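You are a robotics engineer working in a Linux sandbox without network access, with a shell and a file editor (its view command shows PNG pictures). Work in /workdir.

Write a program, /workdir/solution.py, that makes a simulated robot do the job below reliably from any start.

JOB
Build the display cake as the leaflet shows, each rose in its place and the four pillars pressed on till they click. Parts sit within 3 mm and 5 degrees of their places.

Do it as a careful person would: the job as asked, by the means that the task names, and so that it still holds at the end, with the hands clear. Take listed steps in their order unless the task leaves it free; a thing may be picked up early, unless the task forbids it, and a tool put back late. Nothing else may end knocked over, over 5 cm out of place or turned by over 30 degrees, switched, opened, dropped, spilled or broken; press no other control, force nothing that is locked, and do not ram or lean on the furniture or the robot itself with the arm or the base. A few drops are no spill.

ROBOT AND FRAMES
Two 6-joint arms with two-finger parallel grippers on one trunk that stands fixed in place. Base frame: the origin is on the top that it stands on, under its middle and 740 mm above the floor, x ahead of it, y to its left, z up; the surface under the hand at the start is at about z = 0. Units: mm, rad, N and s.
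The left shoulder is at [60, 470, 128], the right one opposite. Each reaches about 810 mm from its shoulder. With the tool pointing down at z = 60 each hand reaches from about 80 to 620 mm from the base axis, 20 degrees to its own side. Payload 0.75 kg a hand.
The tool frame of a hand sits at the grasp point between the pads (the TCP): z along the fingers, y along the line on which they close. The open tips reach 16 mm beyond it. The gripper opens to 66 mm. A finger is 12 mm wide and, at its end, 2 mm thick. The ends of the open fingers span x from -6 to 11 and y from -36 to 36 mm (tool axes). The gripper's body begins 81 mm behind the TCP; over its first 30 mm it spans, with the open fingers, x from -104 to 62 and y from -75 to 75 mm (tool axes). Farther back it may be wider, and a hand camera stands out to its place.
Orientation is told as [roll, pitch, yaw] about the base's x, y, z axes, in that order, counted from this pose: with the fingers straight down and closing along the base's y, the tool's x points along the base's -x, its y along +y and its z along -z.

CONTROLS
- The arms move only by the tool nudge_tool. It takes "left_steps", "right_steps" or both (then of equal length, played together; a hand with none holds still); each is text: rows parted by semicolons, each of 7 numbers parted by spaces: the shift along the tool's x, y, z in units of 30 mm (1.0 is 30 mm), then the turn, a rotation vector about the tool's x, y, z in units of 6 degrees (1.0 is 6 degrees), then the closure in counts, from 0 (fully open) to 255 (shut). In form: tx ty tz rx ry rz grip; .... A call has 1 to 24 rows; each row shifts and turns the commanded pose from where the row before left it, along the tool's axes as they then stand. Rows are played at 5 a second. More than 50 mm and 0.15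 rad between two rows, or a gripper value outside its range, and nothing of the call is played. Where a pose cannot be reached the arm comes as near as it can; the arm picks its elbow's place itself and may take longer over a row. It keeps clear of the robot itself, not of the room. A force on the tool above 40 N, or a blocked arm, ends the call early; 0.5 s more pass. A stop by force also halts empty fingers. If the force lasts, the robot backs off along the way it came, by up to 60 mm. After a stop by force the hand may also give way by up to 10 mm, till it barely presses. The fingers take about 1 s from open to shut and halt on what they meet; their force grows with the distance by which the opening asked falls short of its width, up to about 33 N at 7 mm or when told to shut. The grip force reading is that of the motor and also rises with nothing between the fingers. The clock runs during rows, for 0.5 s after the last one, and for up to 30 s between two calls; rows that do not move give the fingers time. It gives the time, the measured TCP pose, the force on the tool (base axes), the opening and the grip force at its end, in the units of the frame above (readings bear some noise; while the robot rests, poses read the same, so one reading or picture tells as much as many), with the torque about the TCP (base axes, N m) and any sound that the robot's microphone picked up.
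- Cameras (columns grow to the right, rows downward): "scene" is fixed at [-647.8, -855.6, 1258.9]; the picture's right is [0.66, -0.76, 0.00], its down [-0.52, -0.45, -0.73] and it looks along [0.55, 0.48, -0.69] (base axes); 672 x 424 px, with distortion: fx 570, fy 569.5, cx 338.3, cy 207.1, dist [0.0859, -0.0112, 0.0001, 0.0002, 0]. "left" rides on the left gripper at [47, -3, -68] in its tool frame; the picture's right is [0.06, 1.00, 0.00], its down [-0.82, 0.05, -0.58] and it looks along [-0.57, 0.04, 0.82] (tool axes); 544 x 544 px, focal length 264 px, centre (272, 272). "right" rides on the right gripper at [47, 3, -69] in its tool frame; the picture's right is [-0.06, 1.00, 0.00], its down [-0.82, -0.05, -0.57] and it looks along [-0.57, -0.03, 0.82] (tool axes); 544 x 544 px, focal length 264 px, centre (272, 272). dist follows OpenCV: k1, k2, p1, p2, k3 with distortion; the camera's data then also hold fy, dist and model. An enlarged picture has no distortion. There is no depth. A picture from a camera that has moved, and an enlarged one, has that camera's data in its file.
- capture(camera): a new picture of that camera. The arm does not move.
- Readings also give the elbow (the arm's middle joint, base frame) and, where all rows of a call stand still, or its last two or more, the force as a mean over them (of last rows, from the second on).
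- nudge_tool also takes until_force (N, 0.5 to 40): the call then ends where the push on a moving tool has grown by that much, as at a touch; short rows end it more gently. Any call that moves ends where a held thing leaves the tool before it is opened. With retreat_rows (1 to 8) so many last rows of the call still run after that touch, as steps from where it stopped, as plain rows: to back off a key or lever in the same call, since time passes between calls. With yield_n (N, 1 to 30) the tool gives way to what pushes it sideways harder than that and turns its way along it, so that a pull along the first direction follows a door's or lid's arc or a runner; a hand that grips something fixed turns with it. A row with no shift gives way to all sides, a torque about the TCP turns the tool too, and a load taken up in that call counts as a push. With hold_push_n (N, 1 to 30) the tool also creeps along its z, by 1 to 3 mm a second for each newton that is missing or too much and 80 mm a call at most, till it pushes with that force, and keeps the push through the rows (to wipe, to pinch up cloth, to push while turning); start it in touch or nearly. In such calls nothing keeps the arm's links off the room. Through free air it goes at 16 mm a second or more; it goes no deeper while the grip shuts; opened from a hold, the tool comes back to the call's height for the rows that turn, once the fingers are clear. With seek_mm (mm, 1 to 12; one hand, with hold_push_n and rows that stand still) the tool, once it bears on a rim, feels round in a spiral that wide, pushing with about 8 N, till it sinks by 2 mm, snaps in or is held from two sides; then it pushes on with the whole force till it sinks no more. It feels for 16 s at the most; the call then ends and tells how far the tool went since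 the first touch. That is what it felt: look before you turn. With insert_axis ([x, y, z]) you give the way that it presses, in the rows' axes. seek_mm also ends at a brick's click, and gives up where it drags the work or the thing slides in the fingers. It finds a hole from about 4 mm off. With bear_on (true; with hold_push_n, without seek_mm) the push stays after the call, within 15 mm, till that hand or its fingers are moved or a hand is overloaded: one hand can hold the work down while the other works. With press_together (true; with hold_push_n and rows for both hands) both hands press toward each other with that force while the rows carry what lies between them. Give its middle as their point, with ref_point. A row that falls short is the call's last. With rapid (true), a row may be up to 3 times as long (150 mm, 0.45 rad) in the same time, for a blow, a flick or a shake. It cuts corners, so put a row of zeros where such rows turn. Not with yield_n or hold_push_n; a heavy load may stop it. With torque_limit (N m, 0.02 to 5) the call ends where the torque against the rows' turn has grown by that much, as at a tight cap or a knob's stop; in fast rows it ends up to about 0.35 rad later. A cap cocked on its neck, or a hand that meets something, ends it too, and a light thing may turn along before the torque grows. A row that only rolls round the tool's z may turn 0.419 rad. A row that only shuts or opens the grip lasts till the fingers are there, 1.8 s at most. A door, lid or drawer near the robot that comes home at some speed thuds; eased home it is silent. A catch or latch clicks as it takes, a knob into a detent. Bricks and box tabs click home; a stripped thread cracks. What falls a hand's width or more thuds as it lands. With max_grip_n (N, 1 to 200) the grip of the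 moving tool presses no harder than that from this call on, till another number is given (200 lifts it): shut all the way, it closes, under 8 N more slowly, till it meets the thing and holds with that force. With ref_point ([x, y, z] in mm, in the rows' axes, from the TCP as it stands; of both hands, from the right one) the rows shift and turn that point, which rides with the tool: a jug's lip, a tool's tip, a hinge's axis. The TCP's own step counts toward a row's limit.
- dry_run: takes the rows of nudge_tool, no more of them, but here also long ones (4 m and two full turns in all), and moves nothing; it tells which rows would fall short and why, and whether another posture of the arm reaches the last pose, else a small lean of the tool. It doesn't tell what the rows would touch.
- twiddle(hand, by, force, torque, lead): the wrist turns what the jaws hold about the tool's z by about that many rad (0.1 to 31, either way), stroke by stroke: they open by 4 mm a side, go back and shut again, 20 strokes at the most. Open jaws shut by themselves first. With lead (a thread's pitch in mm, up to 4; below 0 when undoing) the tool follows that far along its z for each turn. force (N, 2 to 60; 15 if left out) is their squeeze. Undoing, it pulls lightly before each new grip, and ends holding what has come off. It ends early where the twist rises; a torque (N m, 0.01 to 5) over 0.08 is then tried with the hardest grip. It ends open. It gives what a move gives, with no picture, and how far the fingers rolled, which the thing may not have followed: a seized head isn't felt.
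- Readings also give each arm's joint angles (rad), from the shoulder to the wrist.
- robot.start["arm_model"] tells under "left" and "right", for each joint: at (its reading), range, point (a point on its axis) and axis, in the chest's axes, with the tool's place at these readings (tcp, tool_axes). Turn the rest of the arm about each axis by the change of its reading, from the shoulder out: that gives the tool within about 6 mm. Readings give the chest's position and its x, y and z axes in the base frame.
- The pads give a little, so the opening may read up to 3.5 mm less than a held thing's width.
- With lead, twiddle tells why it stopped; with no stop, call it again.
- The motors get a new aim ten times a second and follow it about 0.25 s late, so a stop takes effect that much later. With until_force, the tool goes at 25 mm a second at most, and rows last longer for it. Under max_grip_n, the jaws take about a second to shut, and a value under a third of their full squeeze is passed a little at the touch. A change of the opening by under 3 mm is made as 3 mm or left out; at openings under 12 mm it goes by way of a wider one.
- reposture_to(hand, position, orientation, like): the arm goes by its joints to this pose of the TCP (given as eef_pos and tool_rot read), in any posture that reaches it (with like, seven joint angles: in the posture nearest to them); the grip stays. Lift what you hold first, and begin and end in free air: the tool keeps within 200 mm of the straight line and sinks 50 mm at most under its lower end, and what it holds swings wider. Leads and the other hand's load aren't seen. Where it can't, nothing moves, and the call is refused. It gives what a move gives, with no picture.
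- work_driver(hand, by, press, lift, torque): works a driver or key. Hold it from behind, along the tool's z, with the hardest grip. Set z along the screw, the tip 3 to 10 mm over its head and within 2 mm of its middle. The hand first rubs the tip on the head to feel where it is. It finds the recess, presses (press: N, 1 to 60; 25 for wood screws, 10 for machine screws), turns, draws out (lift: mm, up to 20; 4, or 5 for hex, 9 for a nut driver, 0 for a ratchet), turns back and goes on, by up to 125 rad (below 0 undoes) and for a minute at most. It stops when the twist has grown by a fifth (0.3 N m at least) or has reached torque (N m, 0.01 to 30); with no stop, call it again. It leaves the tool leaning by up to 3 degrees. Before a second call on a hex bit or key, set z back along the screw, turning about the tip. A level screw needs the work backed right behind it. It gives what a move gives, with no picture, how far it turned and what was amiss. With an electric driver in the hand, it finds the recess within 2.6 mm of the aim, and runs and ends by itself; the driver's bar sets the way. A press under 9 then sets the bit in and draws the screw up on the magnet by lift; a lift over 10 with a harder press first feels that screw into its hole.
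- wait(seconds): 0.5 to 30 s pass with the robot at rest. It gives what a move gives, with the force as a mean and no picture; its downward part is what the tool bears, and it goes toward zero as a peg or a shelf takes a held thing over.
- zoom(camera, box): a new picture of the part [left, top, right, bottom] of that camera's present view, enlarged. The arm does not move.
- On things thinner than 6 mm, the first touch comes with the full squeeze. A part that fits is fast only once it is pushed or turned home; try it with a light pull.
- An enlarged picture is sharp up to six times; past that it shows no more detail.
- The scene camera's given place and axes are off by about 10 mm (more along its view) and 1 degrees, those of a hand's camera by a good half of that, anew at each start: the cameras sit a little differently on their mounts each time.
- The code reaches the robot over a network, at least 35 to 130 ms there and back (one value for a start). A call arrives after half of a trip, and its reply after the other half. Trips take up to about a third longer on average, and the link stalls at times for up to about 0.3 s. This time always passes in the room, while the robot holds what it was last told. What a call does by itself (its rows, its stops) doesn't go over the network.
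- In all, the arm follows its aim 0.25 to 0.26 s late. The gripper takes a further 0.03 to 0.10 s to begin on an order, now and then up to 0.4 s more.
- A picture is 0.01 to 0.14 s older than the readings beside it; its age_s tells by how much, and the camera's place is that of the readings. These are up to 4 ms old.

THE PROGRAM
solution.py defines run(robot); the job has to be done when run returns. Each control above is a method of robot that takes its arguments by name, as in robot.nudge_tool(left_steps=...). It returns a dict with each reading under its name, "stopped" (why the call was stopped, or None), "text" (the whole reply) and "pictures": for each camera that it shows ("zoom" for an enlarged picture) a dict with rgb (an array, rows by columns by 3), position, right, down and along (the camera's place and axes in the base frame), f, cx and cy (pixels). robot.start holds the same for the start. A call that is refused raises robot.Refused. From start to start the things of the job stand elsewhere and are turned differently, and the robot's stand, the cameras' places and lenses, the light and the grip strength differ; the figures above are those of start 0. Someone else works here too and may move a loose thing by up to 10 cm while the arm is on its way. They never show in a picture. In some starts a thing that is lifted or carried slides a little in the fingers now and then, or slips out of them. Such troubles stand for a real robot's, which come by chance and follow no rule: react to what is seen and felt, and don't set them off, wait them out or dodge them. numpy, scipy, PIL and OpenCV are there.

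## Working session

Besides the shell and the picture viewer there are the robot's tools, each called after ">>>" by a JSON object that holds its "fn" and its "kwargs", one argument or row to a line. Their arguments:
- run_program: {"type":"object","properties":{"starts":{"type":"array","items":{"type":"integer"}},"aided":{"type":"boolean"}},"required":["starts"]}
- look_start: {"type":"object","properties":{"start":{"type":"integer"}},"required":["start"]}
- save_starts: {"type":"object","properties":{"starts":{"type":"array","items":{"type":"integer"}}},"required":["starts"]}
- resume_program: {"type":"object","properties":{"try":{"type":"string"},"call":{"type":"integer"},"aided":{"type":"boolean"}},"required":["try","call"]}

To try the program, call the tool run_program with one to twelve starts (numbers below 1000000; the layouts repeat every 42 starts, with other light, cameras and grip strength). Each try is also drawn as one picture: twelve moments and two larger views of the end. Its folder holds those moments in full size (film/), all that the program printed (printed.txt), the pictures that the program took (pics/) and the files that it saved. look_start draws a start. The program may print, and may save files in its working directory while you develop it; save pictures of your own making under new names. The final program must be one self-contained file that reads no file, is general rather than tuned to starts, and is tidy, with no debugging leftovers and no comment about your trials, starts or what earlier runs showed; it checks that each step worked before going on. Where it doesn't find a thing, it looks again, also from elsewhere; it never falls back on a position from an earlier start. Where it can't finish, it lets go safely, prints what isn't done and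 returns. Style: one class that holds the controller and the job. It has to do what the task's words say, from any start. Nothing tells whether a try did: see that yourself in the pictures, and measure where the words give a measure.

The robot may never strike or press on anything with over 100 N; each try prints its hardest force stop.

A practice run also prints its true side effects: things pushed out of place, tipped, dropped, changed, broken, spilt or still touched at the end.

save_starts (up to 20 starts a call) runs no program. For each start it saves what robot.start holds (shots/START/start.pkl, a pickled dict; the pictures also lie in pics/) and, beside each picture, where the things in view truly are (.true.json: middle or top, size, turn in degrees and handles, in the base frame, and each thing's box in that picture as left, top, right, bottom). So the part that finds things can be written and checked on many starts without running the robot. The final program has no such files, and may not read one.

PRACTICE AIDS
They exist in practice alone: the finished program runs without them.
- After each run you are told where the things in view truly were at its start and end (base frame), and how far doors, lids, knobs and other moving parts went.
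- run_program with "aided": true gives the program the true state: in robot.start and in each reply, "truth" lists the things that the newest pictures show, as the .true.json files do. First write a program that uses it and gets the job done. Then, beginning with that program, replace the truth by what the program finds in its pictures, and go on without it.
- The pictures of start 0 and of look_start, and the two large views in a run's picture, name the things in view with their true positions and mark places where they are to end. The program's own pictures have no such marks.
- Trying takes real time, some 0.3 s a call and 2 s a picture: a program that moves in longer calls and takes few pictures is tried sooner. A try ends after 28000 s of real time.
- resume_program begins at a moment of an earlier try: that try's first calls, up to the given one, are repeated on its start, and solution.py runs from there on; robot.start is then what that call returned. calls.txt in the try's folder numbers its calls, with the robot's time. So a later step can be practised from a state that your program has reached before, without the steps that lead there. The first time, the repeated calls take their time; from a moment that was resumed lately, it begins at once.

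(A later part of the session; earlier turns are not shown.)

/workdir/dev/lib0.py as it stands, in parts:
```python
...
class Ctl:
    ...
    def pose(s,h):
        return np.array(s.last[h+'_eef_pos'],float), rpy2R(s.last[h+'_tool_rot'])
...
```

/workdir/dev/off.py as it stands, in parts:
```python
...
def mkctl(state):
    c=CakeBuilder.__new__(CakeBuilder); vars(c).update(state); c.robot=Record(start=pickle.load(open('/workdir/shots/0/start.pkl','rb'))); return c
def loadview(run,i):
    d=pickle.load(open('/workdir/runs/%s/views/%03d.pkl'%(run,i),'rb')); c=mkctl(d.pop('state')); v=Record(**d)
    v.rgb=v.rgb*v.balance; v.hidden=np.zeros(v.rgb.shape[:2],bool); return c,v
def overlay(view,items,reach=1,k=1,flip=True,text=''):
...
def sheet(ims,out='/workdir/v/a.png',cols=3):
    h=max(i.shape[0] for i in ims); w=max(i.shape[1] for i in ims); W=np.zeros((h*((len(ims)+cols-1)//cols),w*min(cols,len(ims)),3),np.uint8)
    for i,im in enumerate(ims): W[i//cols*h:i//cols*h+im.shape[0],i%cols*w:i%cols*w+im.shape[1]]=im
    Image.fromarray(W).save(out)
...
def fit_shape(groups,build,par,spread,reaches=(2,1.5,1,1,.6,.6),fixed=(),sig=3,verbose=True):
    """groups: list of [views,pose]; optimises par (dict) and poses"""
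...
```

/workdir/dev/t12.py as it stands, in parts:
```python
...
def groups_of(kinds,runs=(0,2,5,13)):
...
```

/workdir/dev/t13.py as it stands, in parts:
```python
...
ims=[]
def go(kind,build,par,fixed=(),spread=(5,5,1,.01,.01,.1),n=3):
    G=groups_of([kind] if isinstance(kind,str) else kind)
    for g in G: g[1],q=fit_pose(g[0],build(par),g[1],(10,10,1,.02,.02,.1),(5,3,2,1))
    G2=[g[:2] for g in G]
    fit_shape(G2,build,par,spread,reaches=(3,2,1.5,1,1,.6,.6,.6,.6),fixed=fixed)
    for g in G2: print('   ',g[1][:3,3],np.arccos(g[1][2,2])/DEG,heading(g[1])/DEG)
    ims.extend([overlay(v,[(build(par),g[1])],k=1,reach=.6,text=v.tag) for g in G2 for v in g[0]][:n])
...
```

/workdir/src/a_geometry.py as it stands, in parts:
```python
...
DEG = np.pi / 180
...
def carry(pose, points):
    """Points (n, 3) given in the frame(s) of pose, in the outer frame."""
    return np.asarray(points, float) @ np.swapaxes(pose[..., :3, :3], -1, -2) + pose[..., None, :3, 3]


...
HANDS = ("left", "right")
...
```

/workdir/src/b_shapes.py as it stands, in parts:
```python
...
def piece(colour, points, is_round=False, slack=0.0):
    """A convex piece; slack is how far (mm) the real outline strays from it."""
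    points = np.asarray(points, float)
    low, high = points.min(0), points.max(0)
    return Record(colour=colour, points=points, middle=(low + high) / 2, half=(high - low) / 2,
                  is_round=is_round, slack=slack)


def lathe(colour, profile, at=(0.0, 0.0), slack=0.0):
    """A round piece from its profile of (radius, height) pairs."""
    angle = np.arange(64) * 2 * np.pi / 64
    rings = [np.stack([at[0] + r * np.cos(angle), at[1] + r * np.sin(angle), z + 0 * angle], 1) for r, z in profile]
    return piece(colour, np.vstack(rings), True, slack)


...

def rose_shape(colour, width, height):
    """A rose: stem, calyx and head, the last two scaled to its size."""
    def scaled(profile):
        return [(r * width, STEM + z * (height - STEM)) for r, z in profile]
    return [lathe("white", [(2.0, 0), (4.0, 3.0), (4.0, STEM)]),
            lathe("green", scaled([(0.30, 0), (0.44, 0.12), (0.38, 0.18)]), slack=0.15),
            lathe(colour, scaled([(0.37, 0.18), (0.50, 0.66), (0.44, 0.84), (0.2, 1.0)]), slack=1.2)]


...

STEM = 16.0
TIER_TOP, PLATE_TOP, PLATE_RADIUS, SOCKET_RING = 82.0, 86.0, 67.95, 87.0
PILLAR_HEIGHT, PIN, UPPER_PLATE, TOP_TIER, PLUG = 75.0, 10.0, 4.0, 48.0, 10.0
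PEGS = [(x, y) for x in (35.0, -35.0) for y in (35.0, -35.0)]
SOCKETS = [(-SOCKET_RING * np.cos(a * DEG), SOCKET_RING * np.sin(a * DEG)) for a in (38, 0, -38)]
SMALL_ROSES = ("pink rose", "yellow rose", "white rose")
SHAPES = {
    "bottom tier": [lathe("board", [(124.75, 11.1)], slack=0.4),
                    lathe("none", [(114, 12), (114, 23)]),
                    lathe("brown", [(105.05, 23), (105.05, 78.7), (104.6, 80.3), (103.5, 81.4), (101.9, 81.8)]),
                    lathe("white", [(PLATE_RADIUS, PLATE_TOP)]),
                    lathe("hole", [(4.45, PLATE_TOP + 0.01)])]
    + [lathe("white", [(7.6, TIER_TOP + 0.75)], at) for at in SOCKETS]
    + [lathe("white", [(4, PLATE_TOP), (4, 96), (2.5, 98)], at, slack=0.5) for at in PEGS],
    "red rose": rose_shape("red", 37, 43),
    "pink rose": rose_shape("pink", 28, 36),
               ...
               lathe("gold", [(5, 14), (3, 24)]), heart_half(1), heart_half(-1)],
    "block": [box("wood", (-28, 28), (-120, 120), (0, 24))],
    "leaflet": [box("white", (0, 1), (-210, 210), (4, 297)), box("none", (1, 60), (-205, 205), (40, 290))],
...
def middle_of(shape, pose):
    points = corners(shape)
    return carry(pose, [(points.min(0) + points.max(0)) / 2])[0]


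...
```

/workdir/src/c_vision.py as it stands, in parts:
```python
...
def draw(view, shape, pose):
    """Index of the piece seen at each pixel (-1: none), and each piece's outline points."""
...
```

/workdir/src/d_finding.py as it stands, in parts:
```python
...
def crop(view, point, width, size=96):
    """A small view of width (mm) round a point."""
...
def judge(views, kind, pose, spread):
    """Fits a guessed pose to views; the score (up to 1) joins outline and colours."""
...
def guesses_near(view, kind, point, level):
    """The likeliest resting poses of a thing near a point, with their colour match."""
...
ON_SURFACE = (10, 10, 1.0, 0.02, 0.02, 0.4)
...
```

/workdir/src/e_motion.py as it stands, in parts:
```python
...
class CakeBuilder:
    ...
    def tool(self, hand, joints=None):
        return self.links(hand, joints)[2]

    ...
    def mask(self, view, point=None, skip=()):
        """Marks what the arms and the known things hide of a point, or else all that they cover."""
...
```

View /workdir/v/a.png

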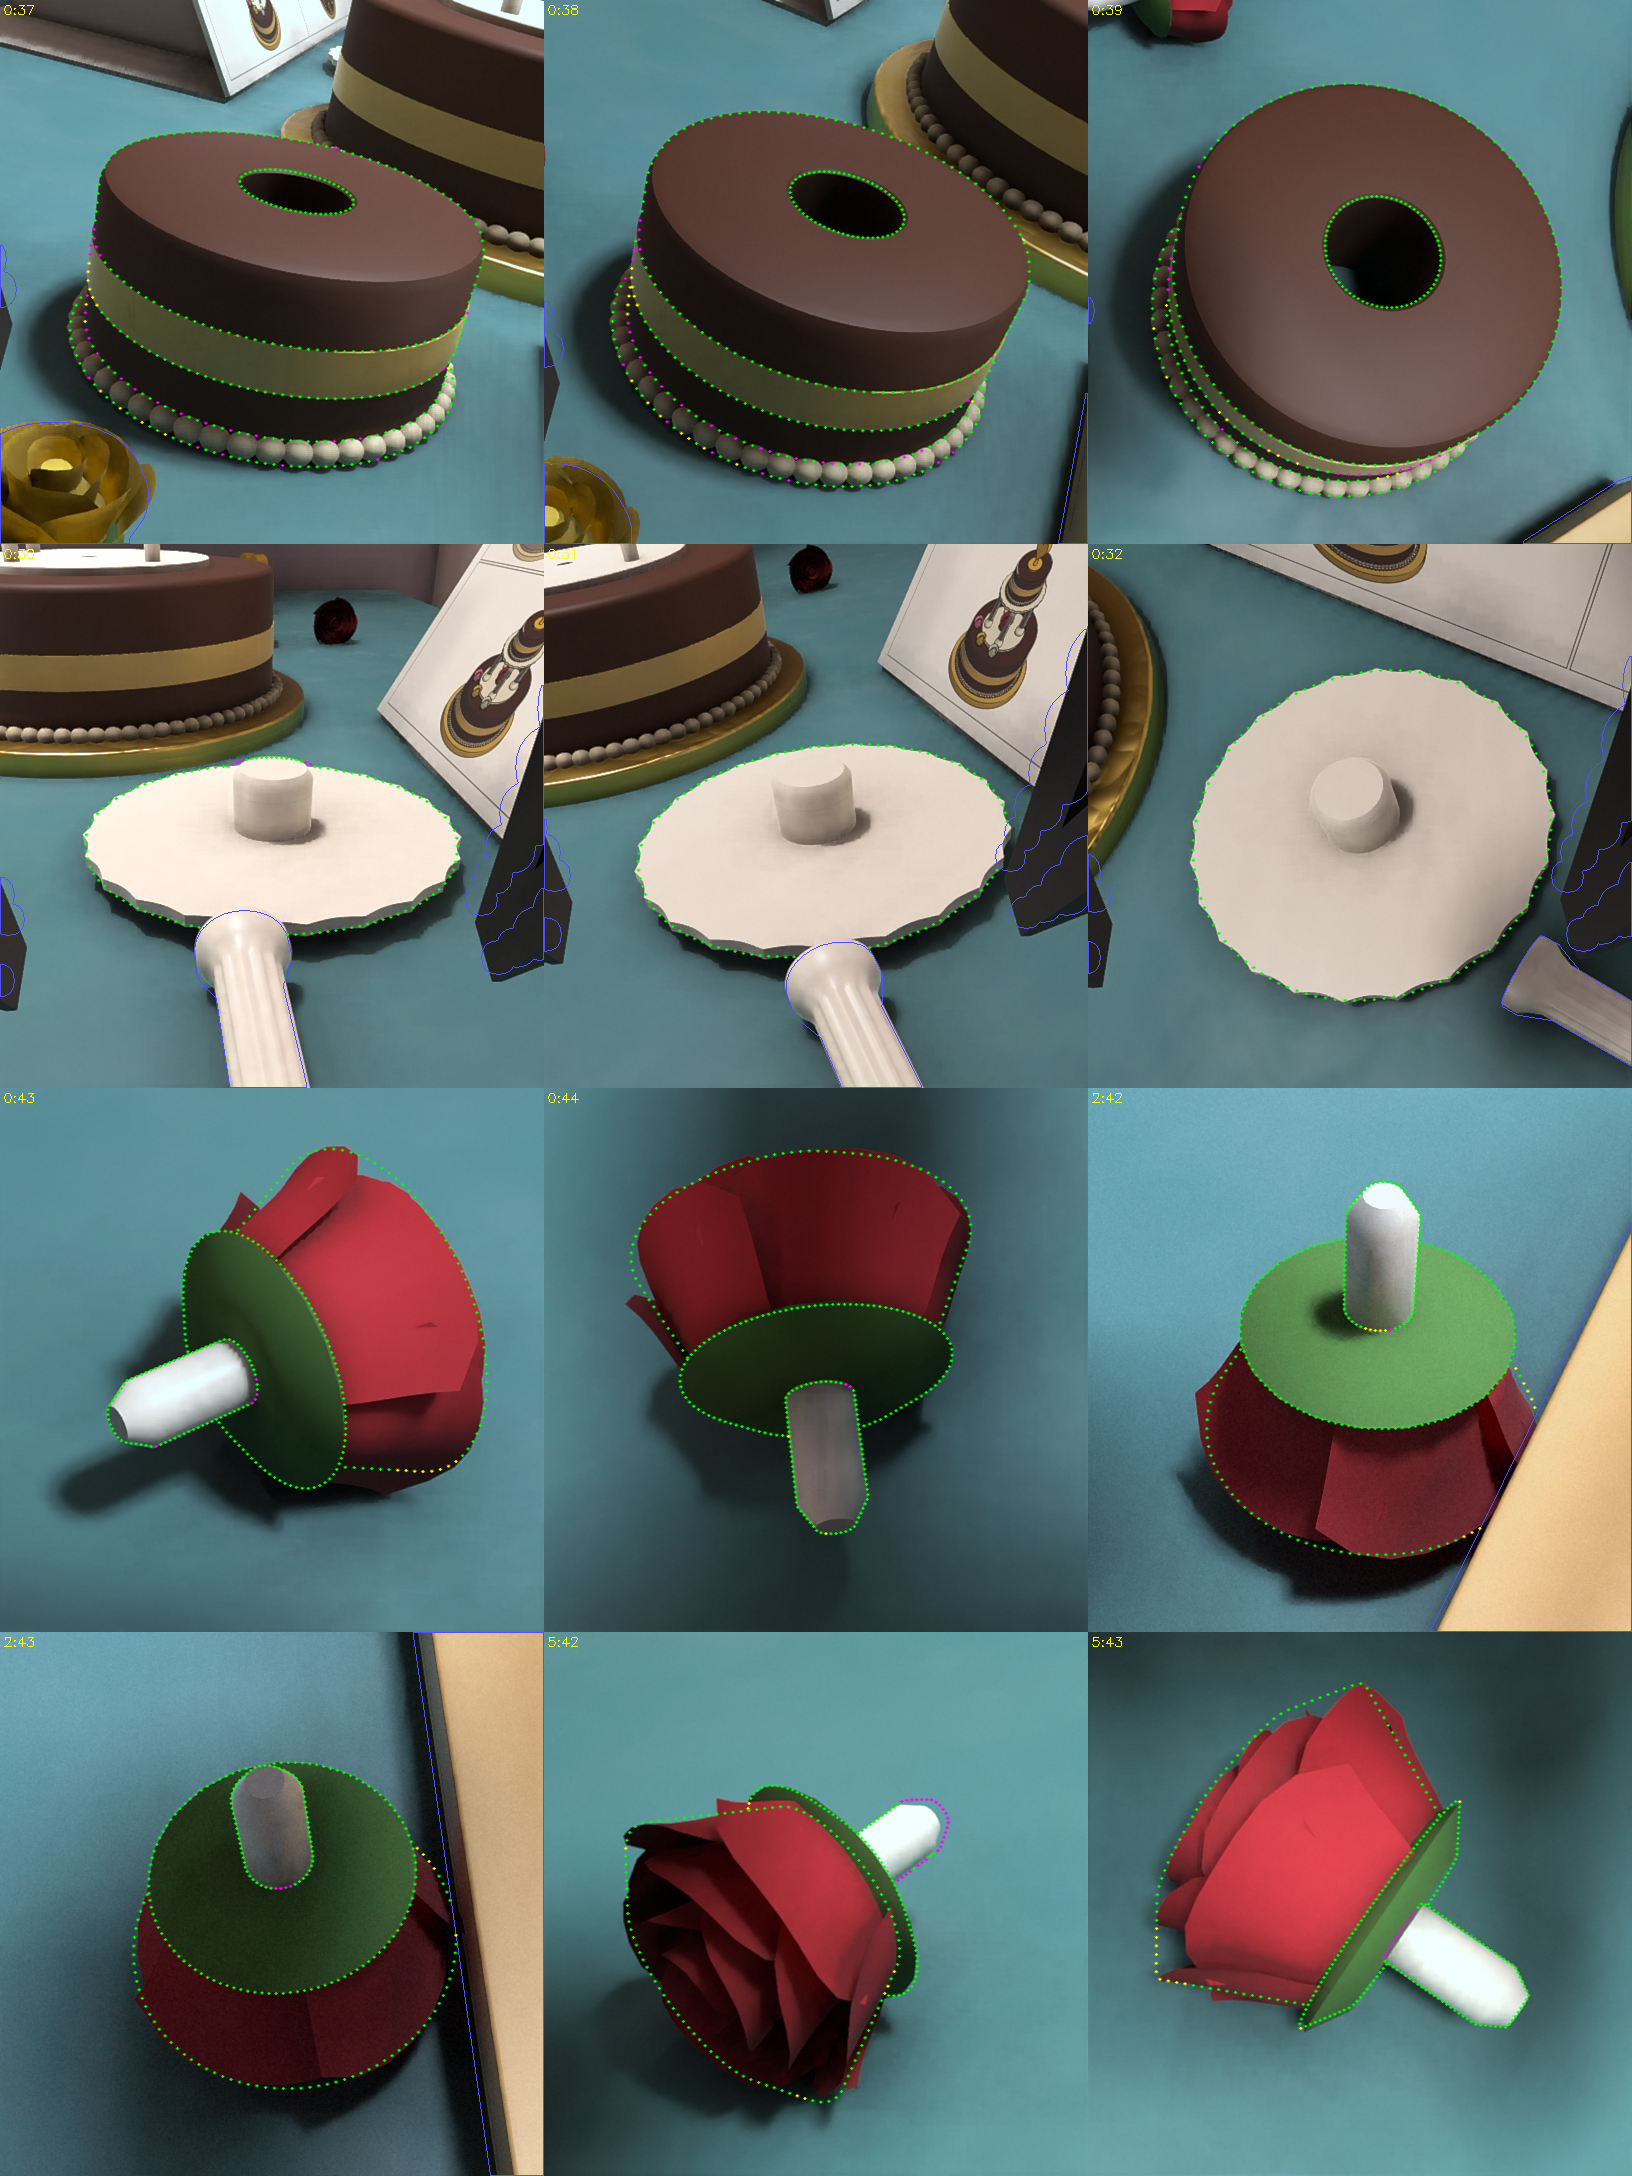

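```bash
cd /workdir && python - <<'E'
import re
s=open('src/b_shapes.py').read()
a=s.index('def rose_shape'); b=s.index('STEM = 16.0')
s=s[:a]+'''def rose_shape(colour, size):
    """A rose: stem, calyx and head, the last two scaled to its size."""
    def scaled(profile):
        return [(r * size, STEM + z * size) for r, z in profile]
    return [lathe("white", [(2.2, 0), (4.0, 3.1), (4.0, STEM)]),
            lathe("green", scaled([(10.8, 0), (16, 3.25)]), slack=0.1),
            lathe(colour, scaled([(12.9, 3.25), (20.7, 19.7), (14, 24.7), (5, 27)]), slack=1.3)]


def heart_half(side):
    lobe = [(11.1 + 11.25 * np.cos(a), 50.4 + 11.25 * np.sin(a)) for a in np.arange(-50, 161, 15) * DEG]
    return piece("gold", [(x, side * y, z) for y, z in [(0, 22.5), (0, 50), *lobe] for x in (-6, 6)], slack=0.2)


'''+s[b:]
a=s.index('    "red rose": rose_shape'); b=s.index('    "block": [box')
s=s[:a]+'''    "red rose": rose_shape("red", 1.0),
    **{kind: rose_shape(kind.split()[0], 0.75) for kind in SMALL_ROSES},
    "pillar": [lathe("white", [(12.5, 0), (12.5, 5), (9, 10.9)]),
               lathe("white", [(9, 10.9), (7.5, 63.8)], slack=0.1),
               lathe("white", [(7.5, 63.8), (11, 69.8), (11, PILLAR_HEIGHT)])],
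    "upper plate": [lathe("white", [(66.7, PIN), (66.7, PIN + UPPER_PLATE)], slack=0.8),
                    lathe("white", [(14.4, PIN + UPPER_PLATE), (14.4, 32), (12.4, 34)])]
    + [lathe("white", [(2.5, 0), (4, 2), (4, PIN)], at) for at in PEGS],
    "top tier": [lathe("pearl", [(50.6, 0), (52.7, 0.9), (53.6, 3), (52.7, 5.1), (50.6, 6)], slack=0.5),
                 lathe("brown", [(50, 6), (50, 18.2)], slack=0.2),
                 lathe("gold", [(50.4, 18.2), (50.4, 30.3)]),
                 lathe("brown", [(50, 30.3), (50, 44.3), (48.9, 46.9), (46.3, TOP_TIER)]),
                 lathe("hole", [(15, TOP_TIER + 0.01)], slack=0.5)],
    "topper": [lathe("gold", [(13.3, 0), (14.6, 2), (14.6, PLUG)]),
               lathe("gold", [(20.9, PLUG), (20.9, 13.7), (19.9, 14.7)]),
               lathe("gold", [(5.5, 14.7), (3.5, 26)]), heart_half(1), heart_half(-1)],
'''+s[b:]
s=s.replace('75.0, 10.0, 4.0, 48.0, 10.0','75.0, 8.0, 4.0, 48.0, 11.0')
open('src/b_shapes.py','w').write(s)
E
cat > dev/t15.py <<'E'
exec(open('/workdir/dev/off.py').read())
G=[];ims=[]
def build(p):
    return SHAPES['bottom tier'][:8]+[lathe("pearl", [(p['r'], PLATE_TOP), (p['r'], p['z1']), (p['r2'], p['z2'])], (sx*p['a'],sy*p['b']), slack=0.1) for sx in(1,-1) for sy in(1,-1)]
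par=dict(r=4,z1=96,r2=2.5,z2=98,a=35,b=35)
for k in (0,2,13):
    run='013_start%d'%k; c=mkctl(pickle.load(open('/workdir/runs/%s/cal.pkl'%run,'rb'))[0])
    for s in c.sightings[2:]:
        _,v=loadview(run,s.id); c.mask(v,skip=c.things); G.append([[v],v.pose@s.cake])
fit_shape(G,build,par,(1,1,1,.01,.01,.01),reaches=(2,1.5,1,1,.6,.6))
for v,p in G[::5][:8]:
    v=v[0]; s=crop(v,carry(p,[(0,0,90)])[0],130,440); ims.append(overlay(s,[(build(par),p)],reach=.6))
sheet(ims,cols=4)
E
python dev/t15.py
```

```text
r=3.91(0.01) z1=96.00(0.15) r2=3.29(0.06) z2=98.07(0.08) a=36.02(0.01) b=36.05(0.01) | med px 0.14
```

View /workdir/v/a.png

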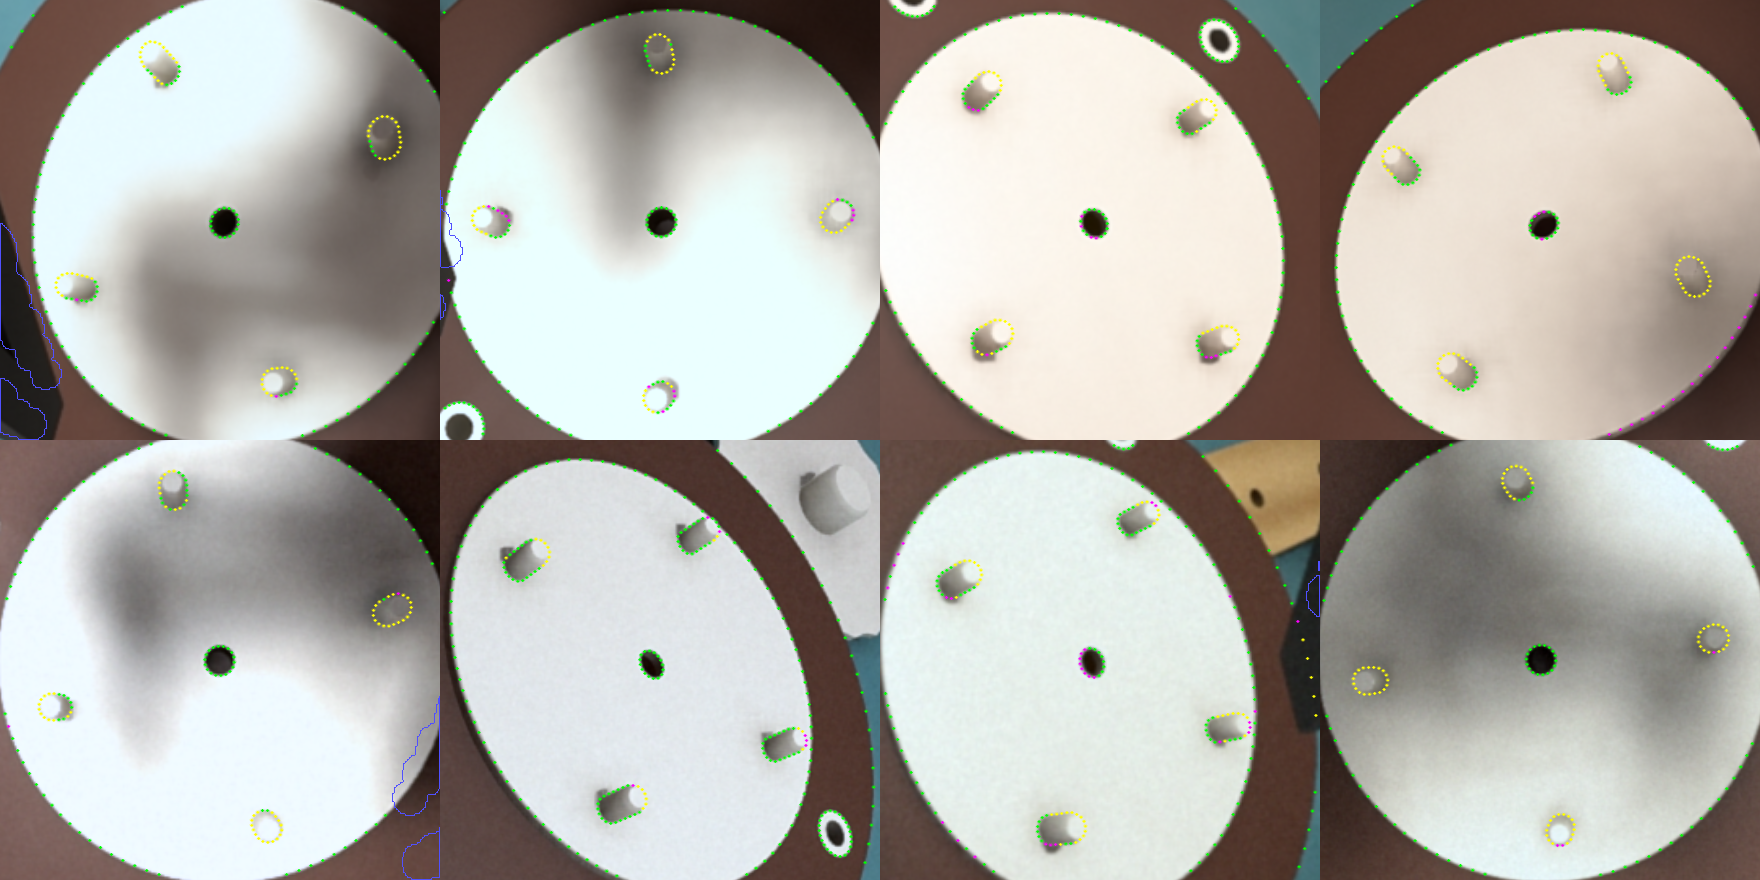

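```bash
cd /workdir && sed -i 's/PEGS = \[(x, y) for x in (35.0, -35.0) for y in (35.0, -35.0)\]/PEGS = [(x, y) for x in (36.0, -36.0) for y in (36.0, -36.0)]/; s/lathe("white", \[(4, PLATE_TOP), (4, 96), (2.5, 98)\], at, slack=0.5)/lathe("pearl", [(3.95, PLATE_TOP), (3.95, 96), (2.9, 98)], at, slack=0.1)/' src/b_shapes.py && cat > dev/t16.py <<'E'
exec(open('/workdir/dev/t13.py').read().split("go('top tier'")[0])
go('upper plate',lambda p:[lathe("white", [(p['r'], p['z0']), (p['r'], p['z1'])], slack=0.8),
                    lathe("pearl", [(p['rb'], p['z1']), (p['rb'], p['zc']), (p['rt'], 34)])],dict(r=66.7,rb=14.4,z0=8,z1=12,zc=32,rt=12.4),spread=(5,5,3,.01,.01,.1))
def rb(col):
    return lambda p:[lathe("white", [(2.2, 0), (4, 3.1), (4, 16)]),
            lathe("green", [(p['g0'],16),(p['g1'],p['gz'])], slack=0.1),
            lathe(col, [(p['r0'],p['gz']),(p['r1'],p['z1']),(p['r2'],p['z2']),(3.7,36)], slack=1.2)]
for col in ('pink','yellow','white'):
    G=groups_of([col+' rose'])
    for g in G:
        best=max([judge(g[0],g[2],p,ON_SURFACE) for v in g[0] for m,p in guesses_near(v,g[2],middle_of(SHAPES[g[2]],g[1]),0)[:3]],key=lambda f:f.score)
        g[1]=best.pose; print(best.score,best.pose[:3,3],np.arccos(best.pose[2,2])/DEG)
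    par=dict(g0=8.1,g1=12,gz=18.4,r0=9.7,r1=15.5,z1=30.8,r2=10.5,z2=34.5)
    G2=[g[:2] for g in G]; fit_shape(G2,rb(col),par,(5,5,3,.01,.01,.01),reaches=(2,1.5,1,1,.6,.6,.6,.6))
    ims.extend([overlay(v,[(rb(col)(par),g[1])],k=1,reach=.6,text=v.tag) for g in G2[1:2] for v in g[0]][:1])
sheet(ims)
E
python dev/t16.py
```

```text
r=66.83(0.11) rb=14.17(0.03) z0=8.20(0.15) z1=12.09(0.08) zc=30.98(0.19) rt=12.71(0.10) | med px 0.89
    [ 376.48 -211.75    0.47] 0.0840824594247341 -0.7221166235773689
    [ 416.2  -179.39   -0.32] 0.2040940787287725 8.625567410310477
    [ 436.43 -305.99    0.42] 0.060242016954892695 -12.327185919096104
    [ 406.94 -472.42    0.86] 0.2784029802820583 -2.4058963374043563
0.8483685409987596 [ 91.42 337.07   0.63] 1.085988467420401
0.7771973014661064 [584.11 383.69   1.28] 0.38852256416762354
0.5428397379805661 [135.   -45.4   15.97] 89.88976798478575
0.7456600401902306 [213.88 140.33   0.7 ] 0.3597446664774241
g0=8.10(3.00) g1=12.03(0.05) gz=18.76(0.18) r0=9.92(0.18) r1=15.49(0.08) z1=30.48(0.22) r2=9.68(1.30) z2=35.31(0.98) | med px 1.74
0.8925551797785949 [390.5  322.88   0.55] 1.258848990914613
0.8039565774420367 [173.2  258.44   0.47] 0.8748032546206024
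0.8980253667992623 [447.89 442.65   1.66] 0.8733597857999336
0.8761434998355901 [142.53 297.69   1.09] 0.836889815455408
g0=8.10(3.00) g1=11.99(0.05) gz=18.77(0.16) r0=9.86(0.14) r1=15.58(0.07) z1=30.30(0.19) r2=10.96(2.00) z2=34.38(1.64) | med px 1.61
0.8035259065457202 [113.08 169.36   0.72] 0.606291441463559
0.6264120053330893 [503.01 402.33   0.79] 0.491635088024823
0.619774080873971 [422.79 287.21   1.54] 0.5977614736671346
0.6902125342840327 [194.44 227.64   0.97] 0.5012840142479559
g0=8.10(3.00) g1=11.96(0.05) gz=18.71(0.18) r0=9.71(0.17) r1=15.52(0.07) z1=30.36(0.21) r2=11.66(1.93) z2=33.88(1.64) | med px 1.77
```

```bash
cd /workdir && sed -i 's/lathe("white", \[(14.4, PIN + UPPER_PLATE), (14.4, 32), (12.4, 34)\])/lathe("pearl", [(14.25, PIN + UPPER_PLATE), (14.25, 31), (12.6, 34)], slack=0.1)/' src/b_shapes.py && cat > dev/t17.py <<'E'
exec(open('/workdir/dev/off.py').read())
for k in range(20):
    try: s=pickle.load(open('/workdir/shots/%d/start.pkl'%k,'rb'))
    except Exception: continue
    if k<3 or any('dist' in s['pictures'][h] for h in HANDS): print(k,[(sorted(set(s['pictures'][h])-{'rgb','position','right','down','along'}),s['pictures'][h]['f']) for h in HANDS])
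def finger_shape(opening):
    sections = ((0, 6, 0, 2), (76, 30, 7, 26), (92, 30, 8, 28))
    return [piece("none", [(x * half, side * (opening / 2 + out), 16 - depth) for x in (-1, 1) for depth, half, *outs in sections for out in outs]) for side in (-1, 1)]
ims=[]
for k,i in ((0,23),(0,28),(2,23),(2,28),(13,23),(13,24)):
    c,v=loadview('013_start%d'%k,i)
    v.hidden=draw(v,finger_shape(c.opening[v.hand]),c.tool(v.hand,v.joints))[0]>=0
    ims.append(overlay(v,[],text='%d:%d'%(k,i)))
sheet(ims)
E
python dev/t17.py
```

```text
0 [(['age_s', 'cx', 'cy', 'f'], 264.4), (['age_s', 'cx', 'cy', 'f'], 264.4)]
1 [(['age_s', 'cx', 'cy', 'f'], 264.4), (['age_s', 'cx', 'cy', 'f'], 264.4)]
2 [(['age_s', 'cx', 'cy', 'f'], 264.4), (['age_s', 'cx', 'cy', 'f'], 264.4)]
```

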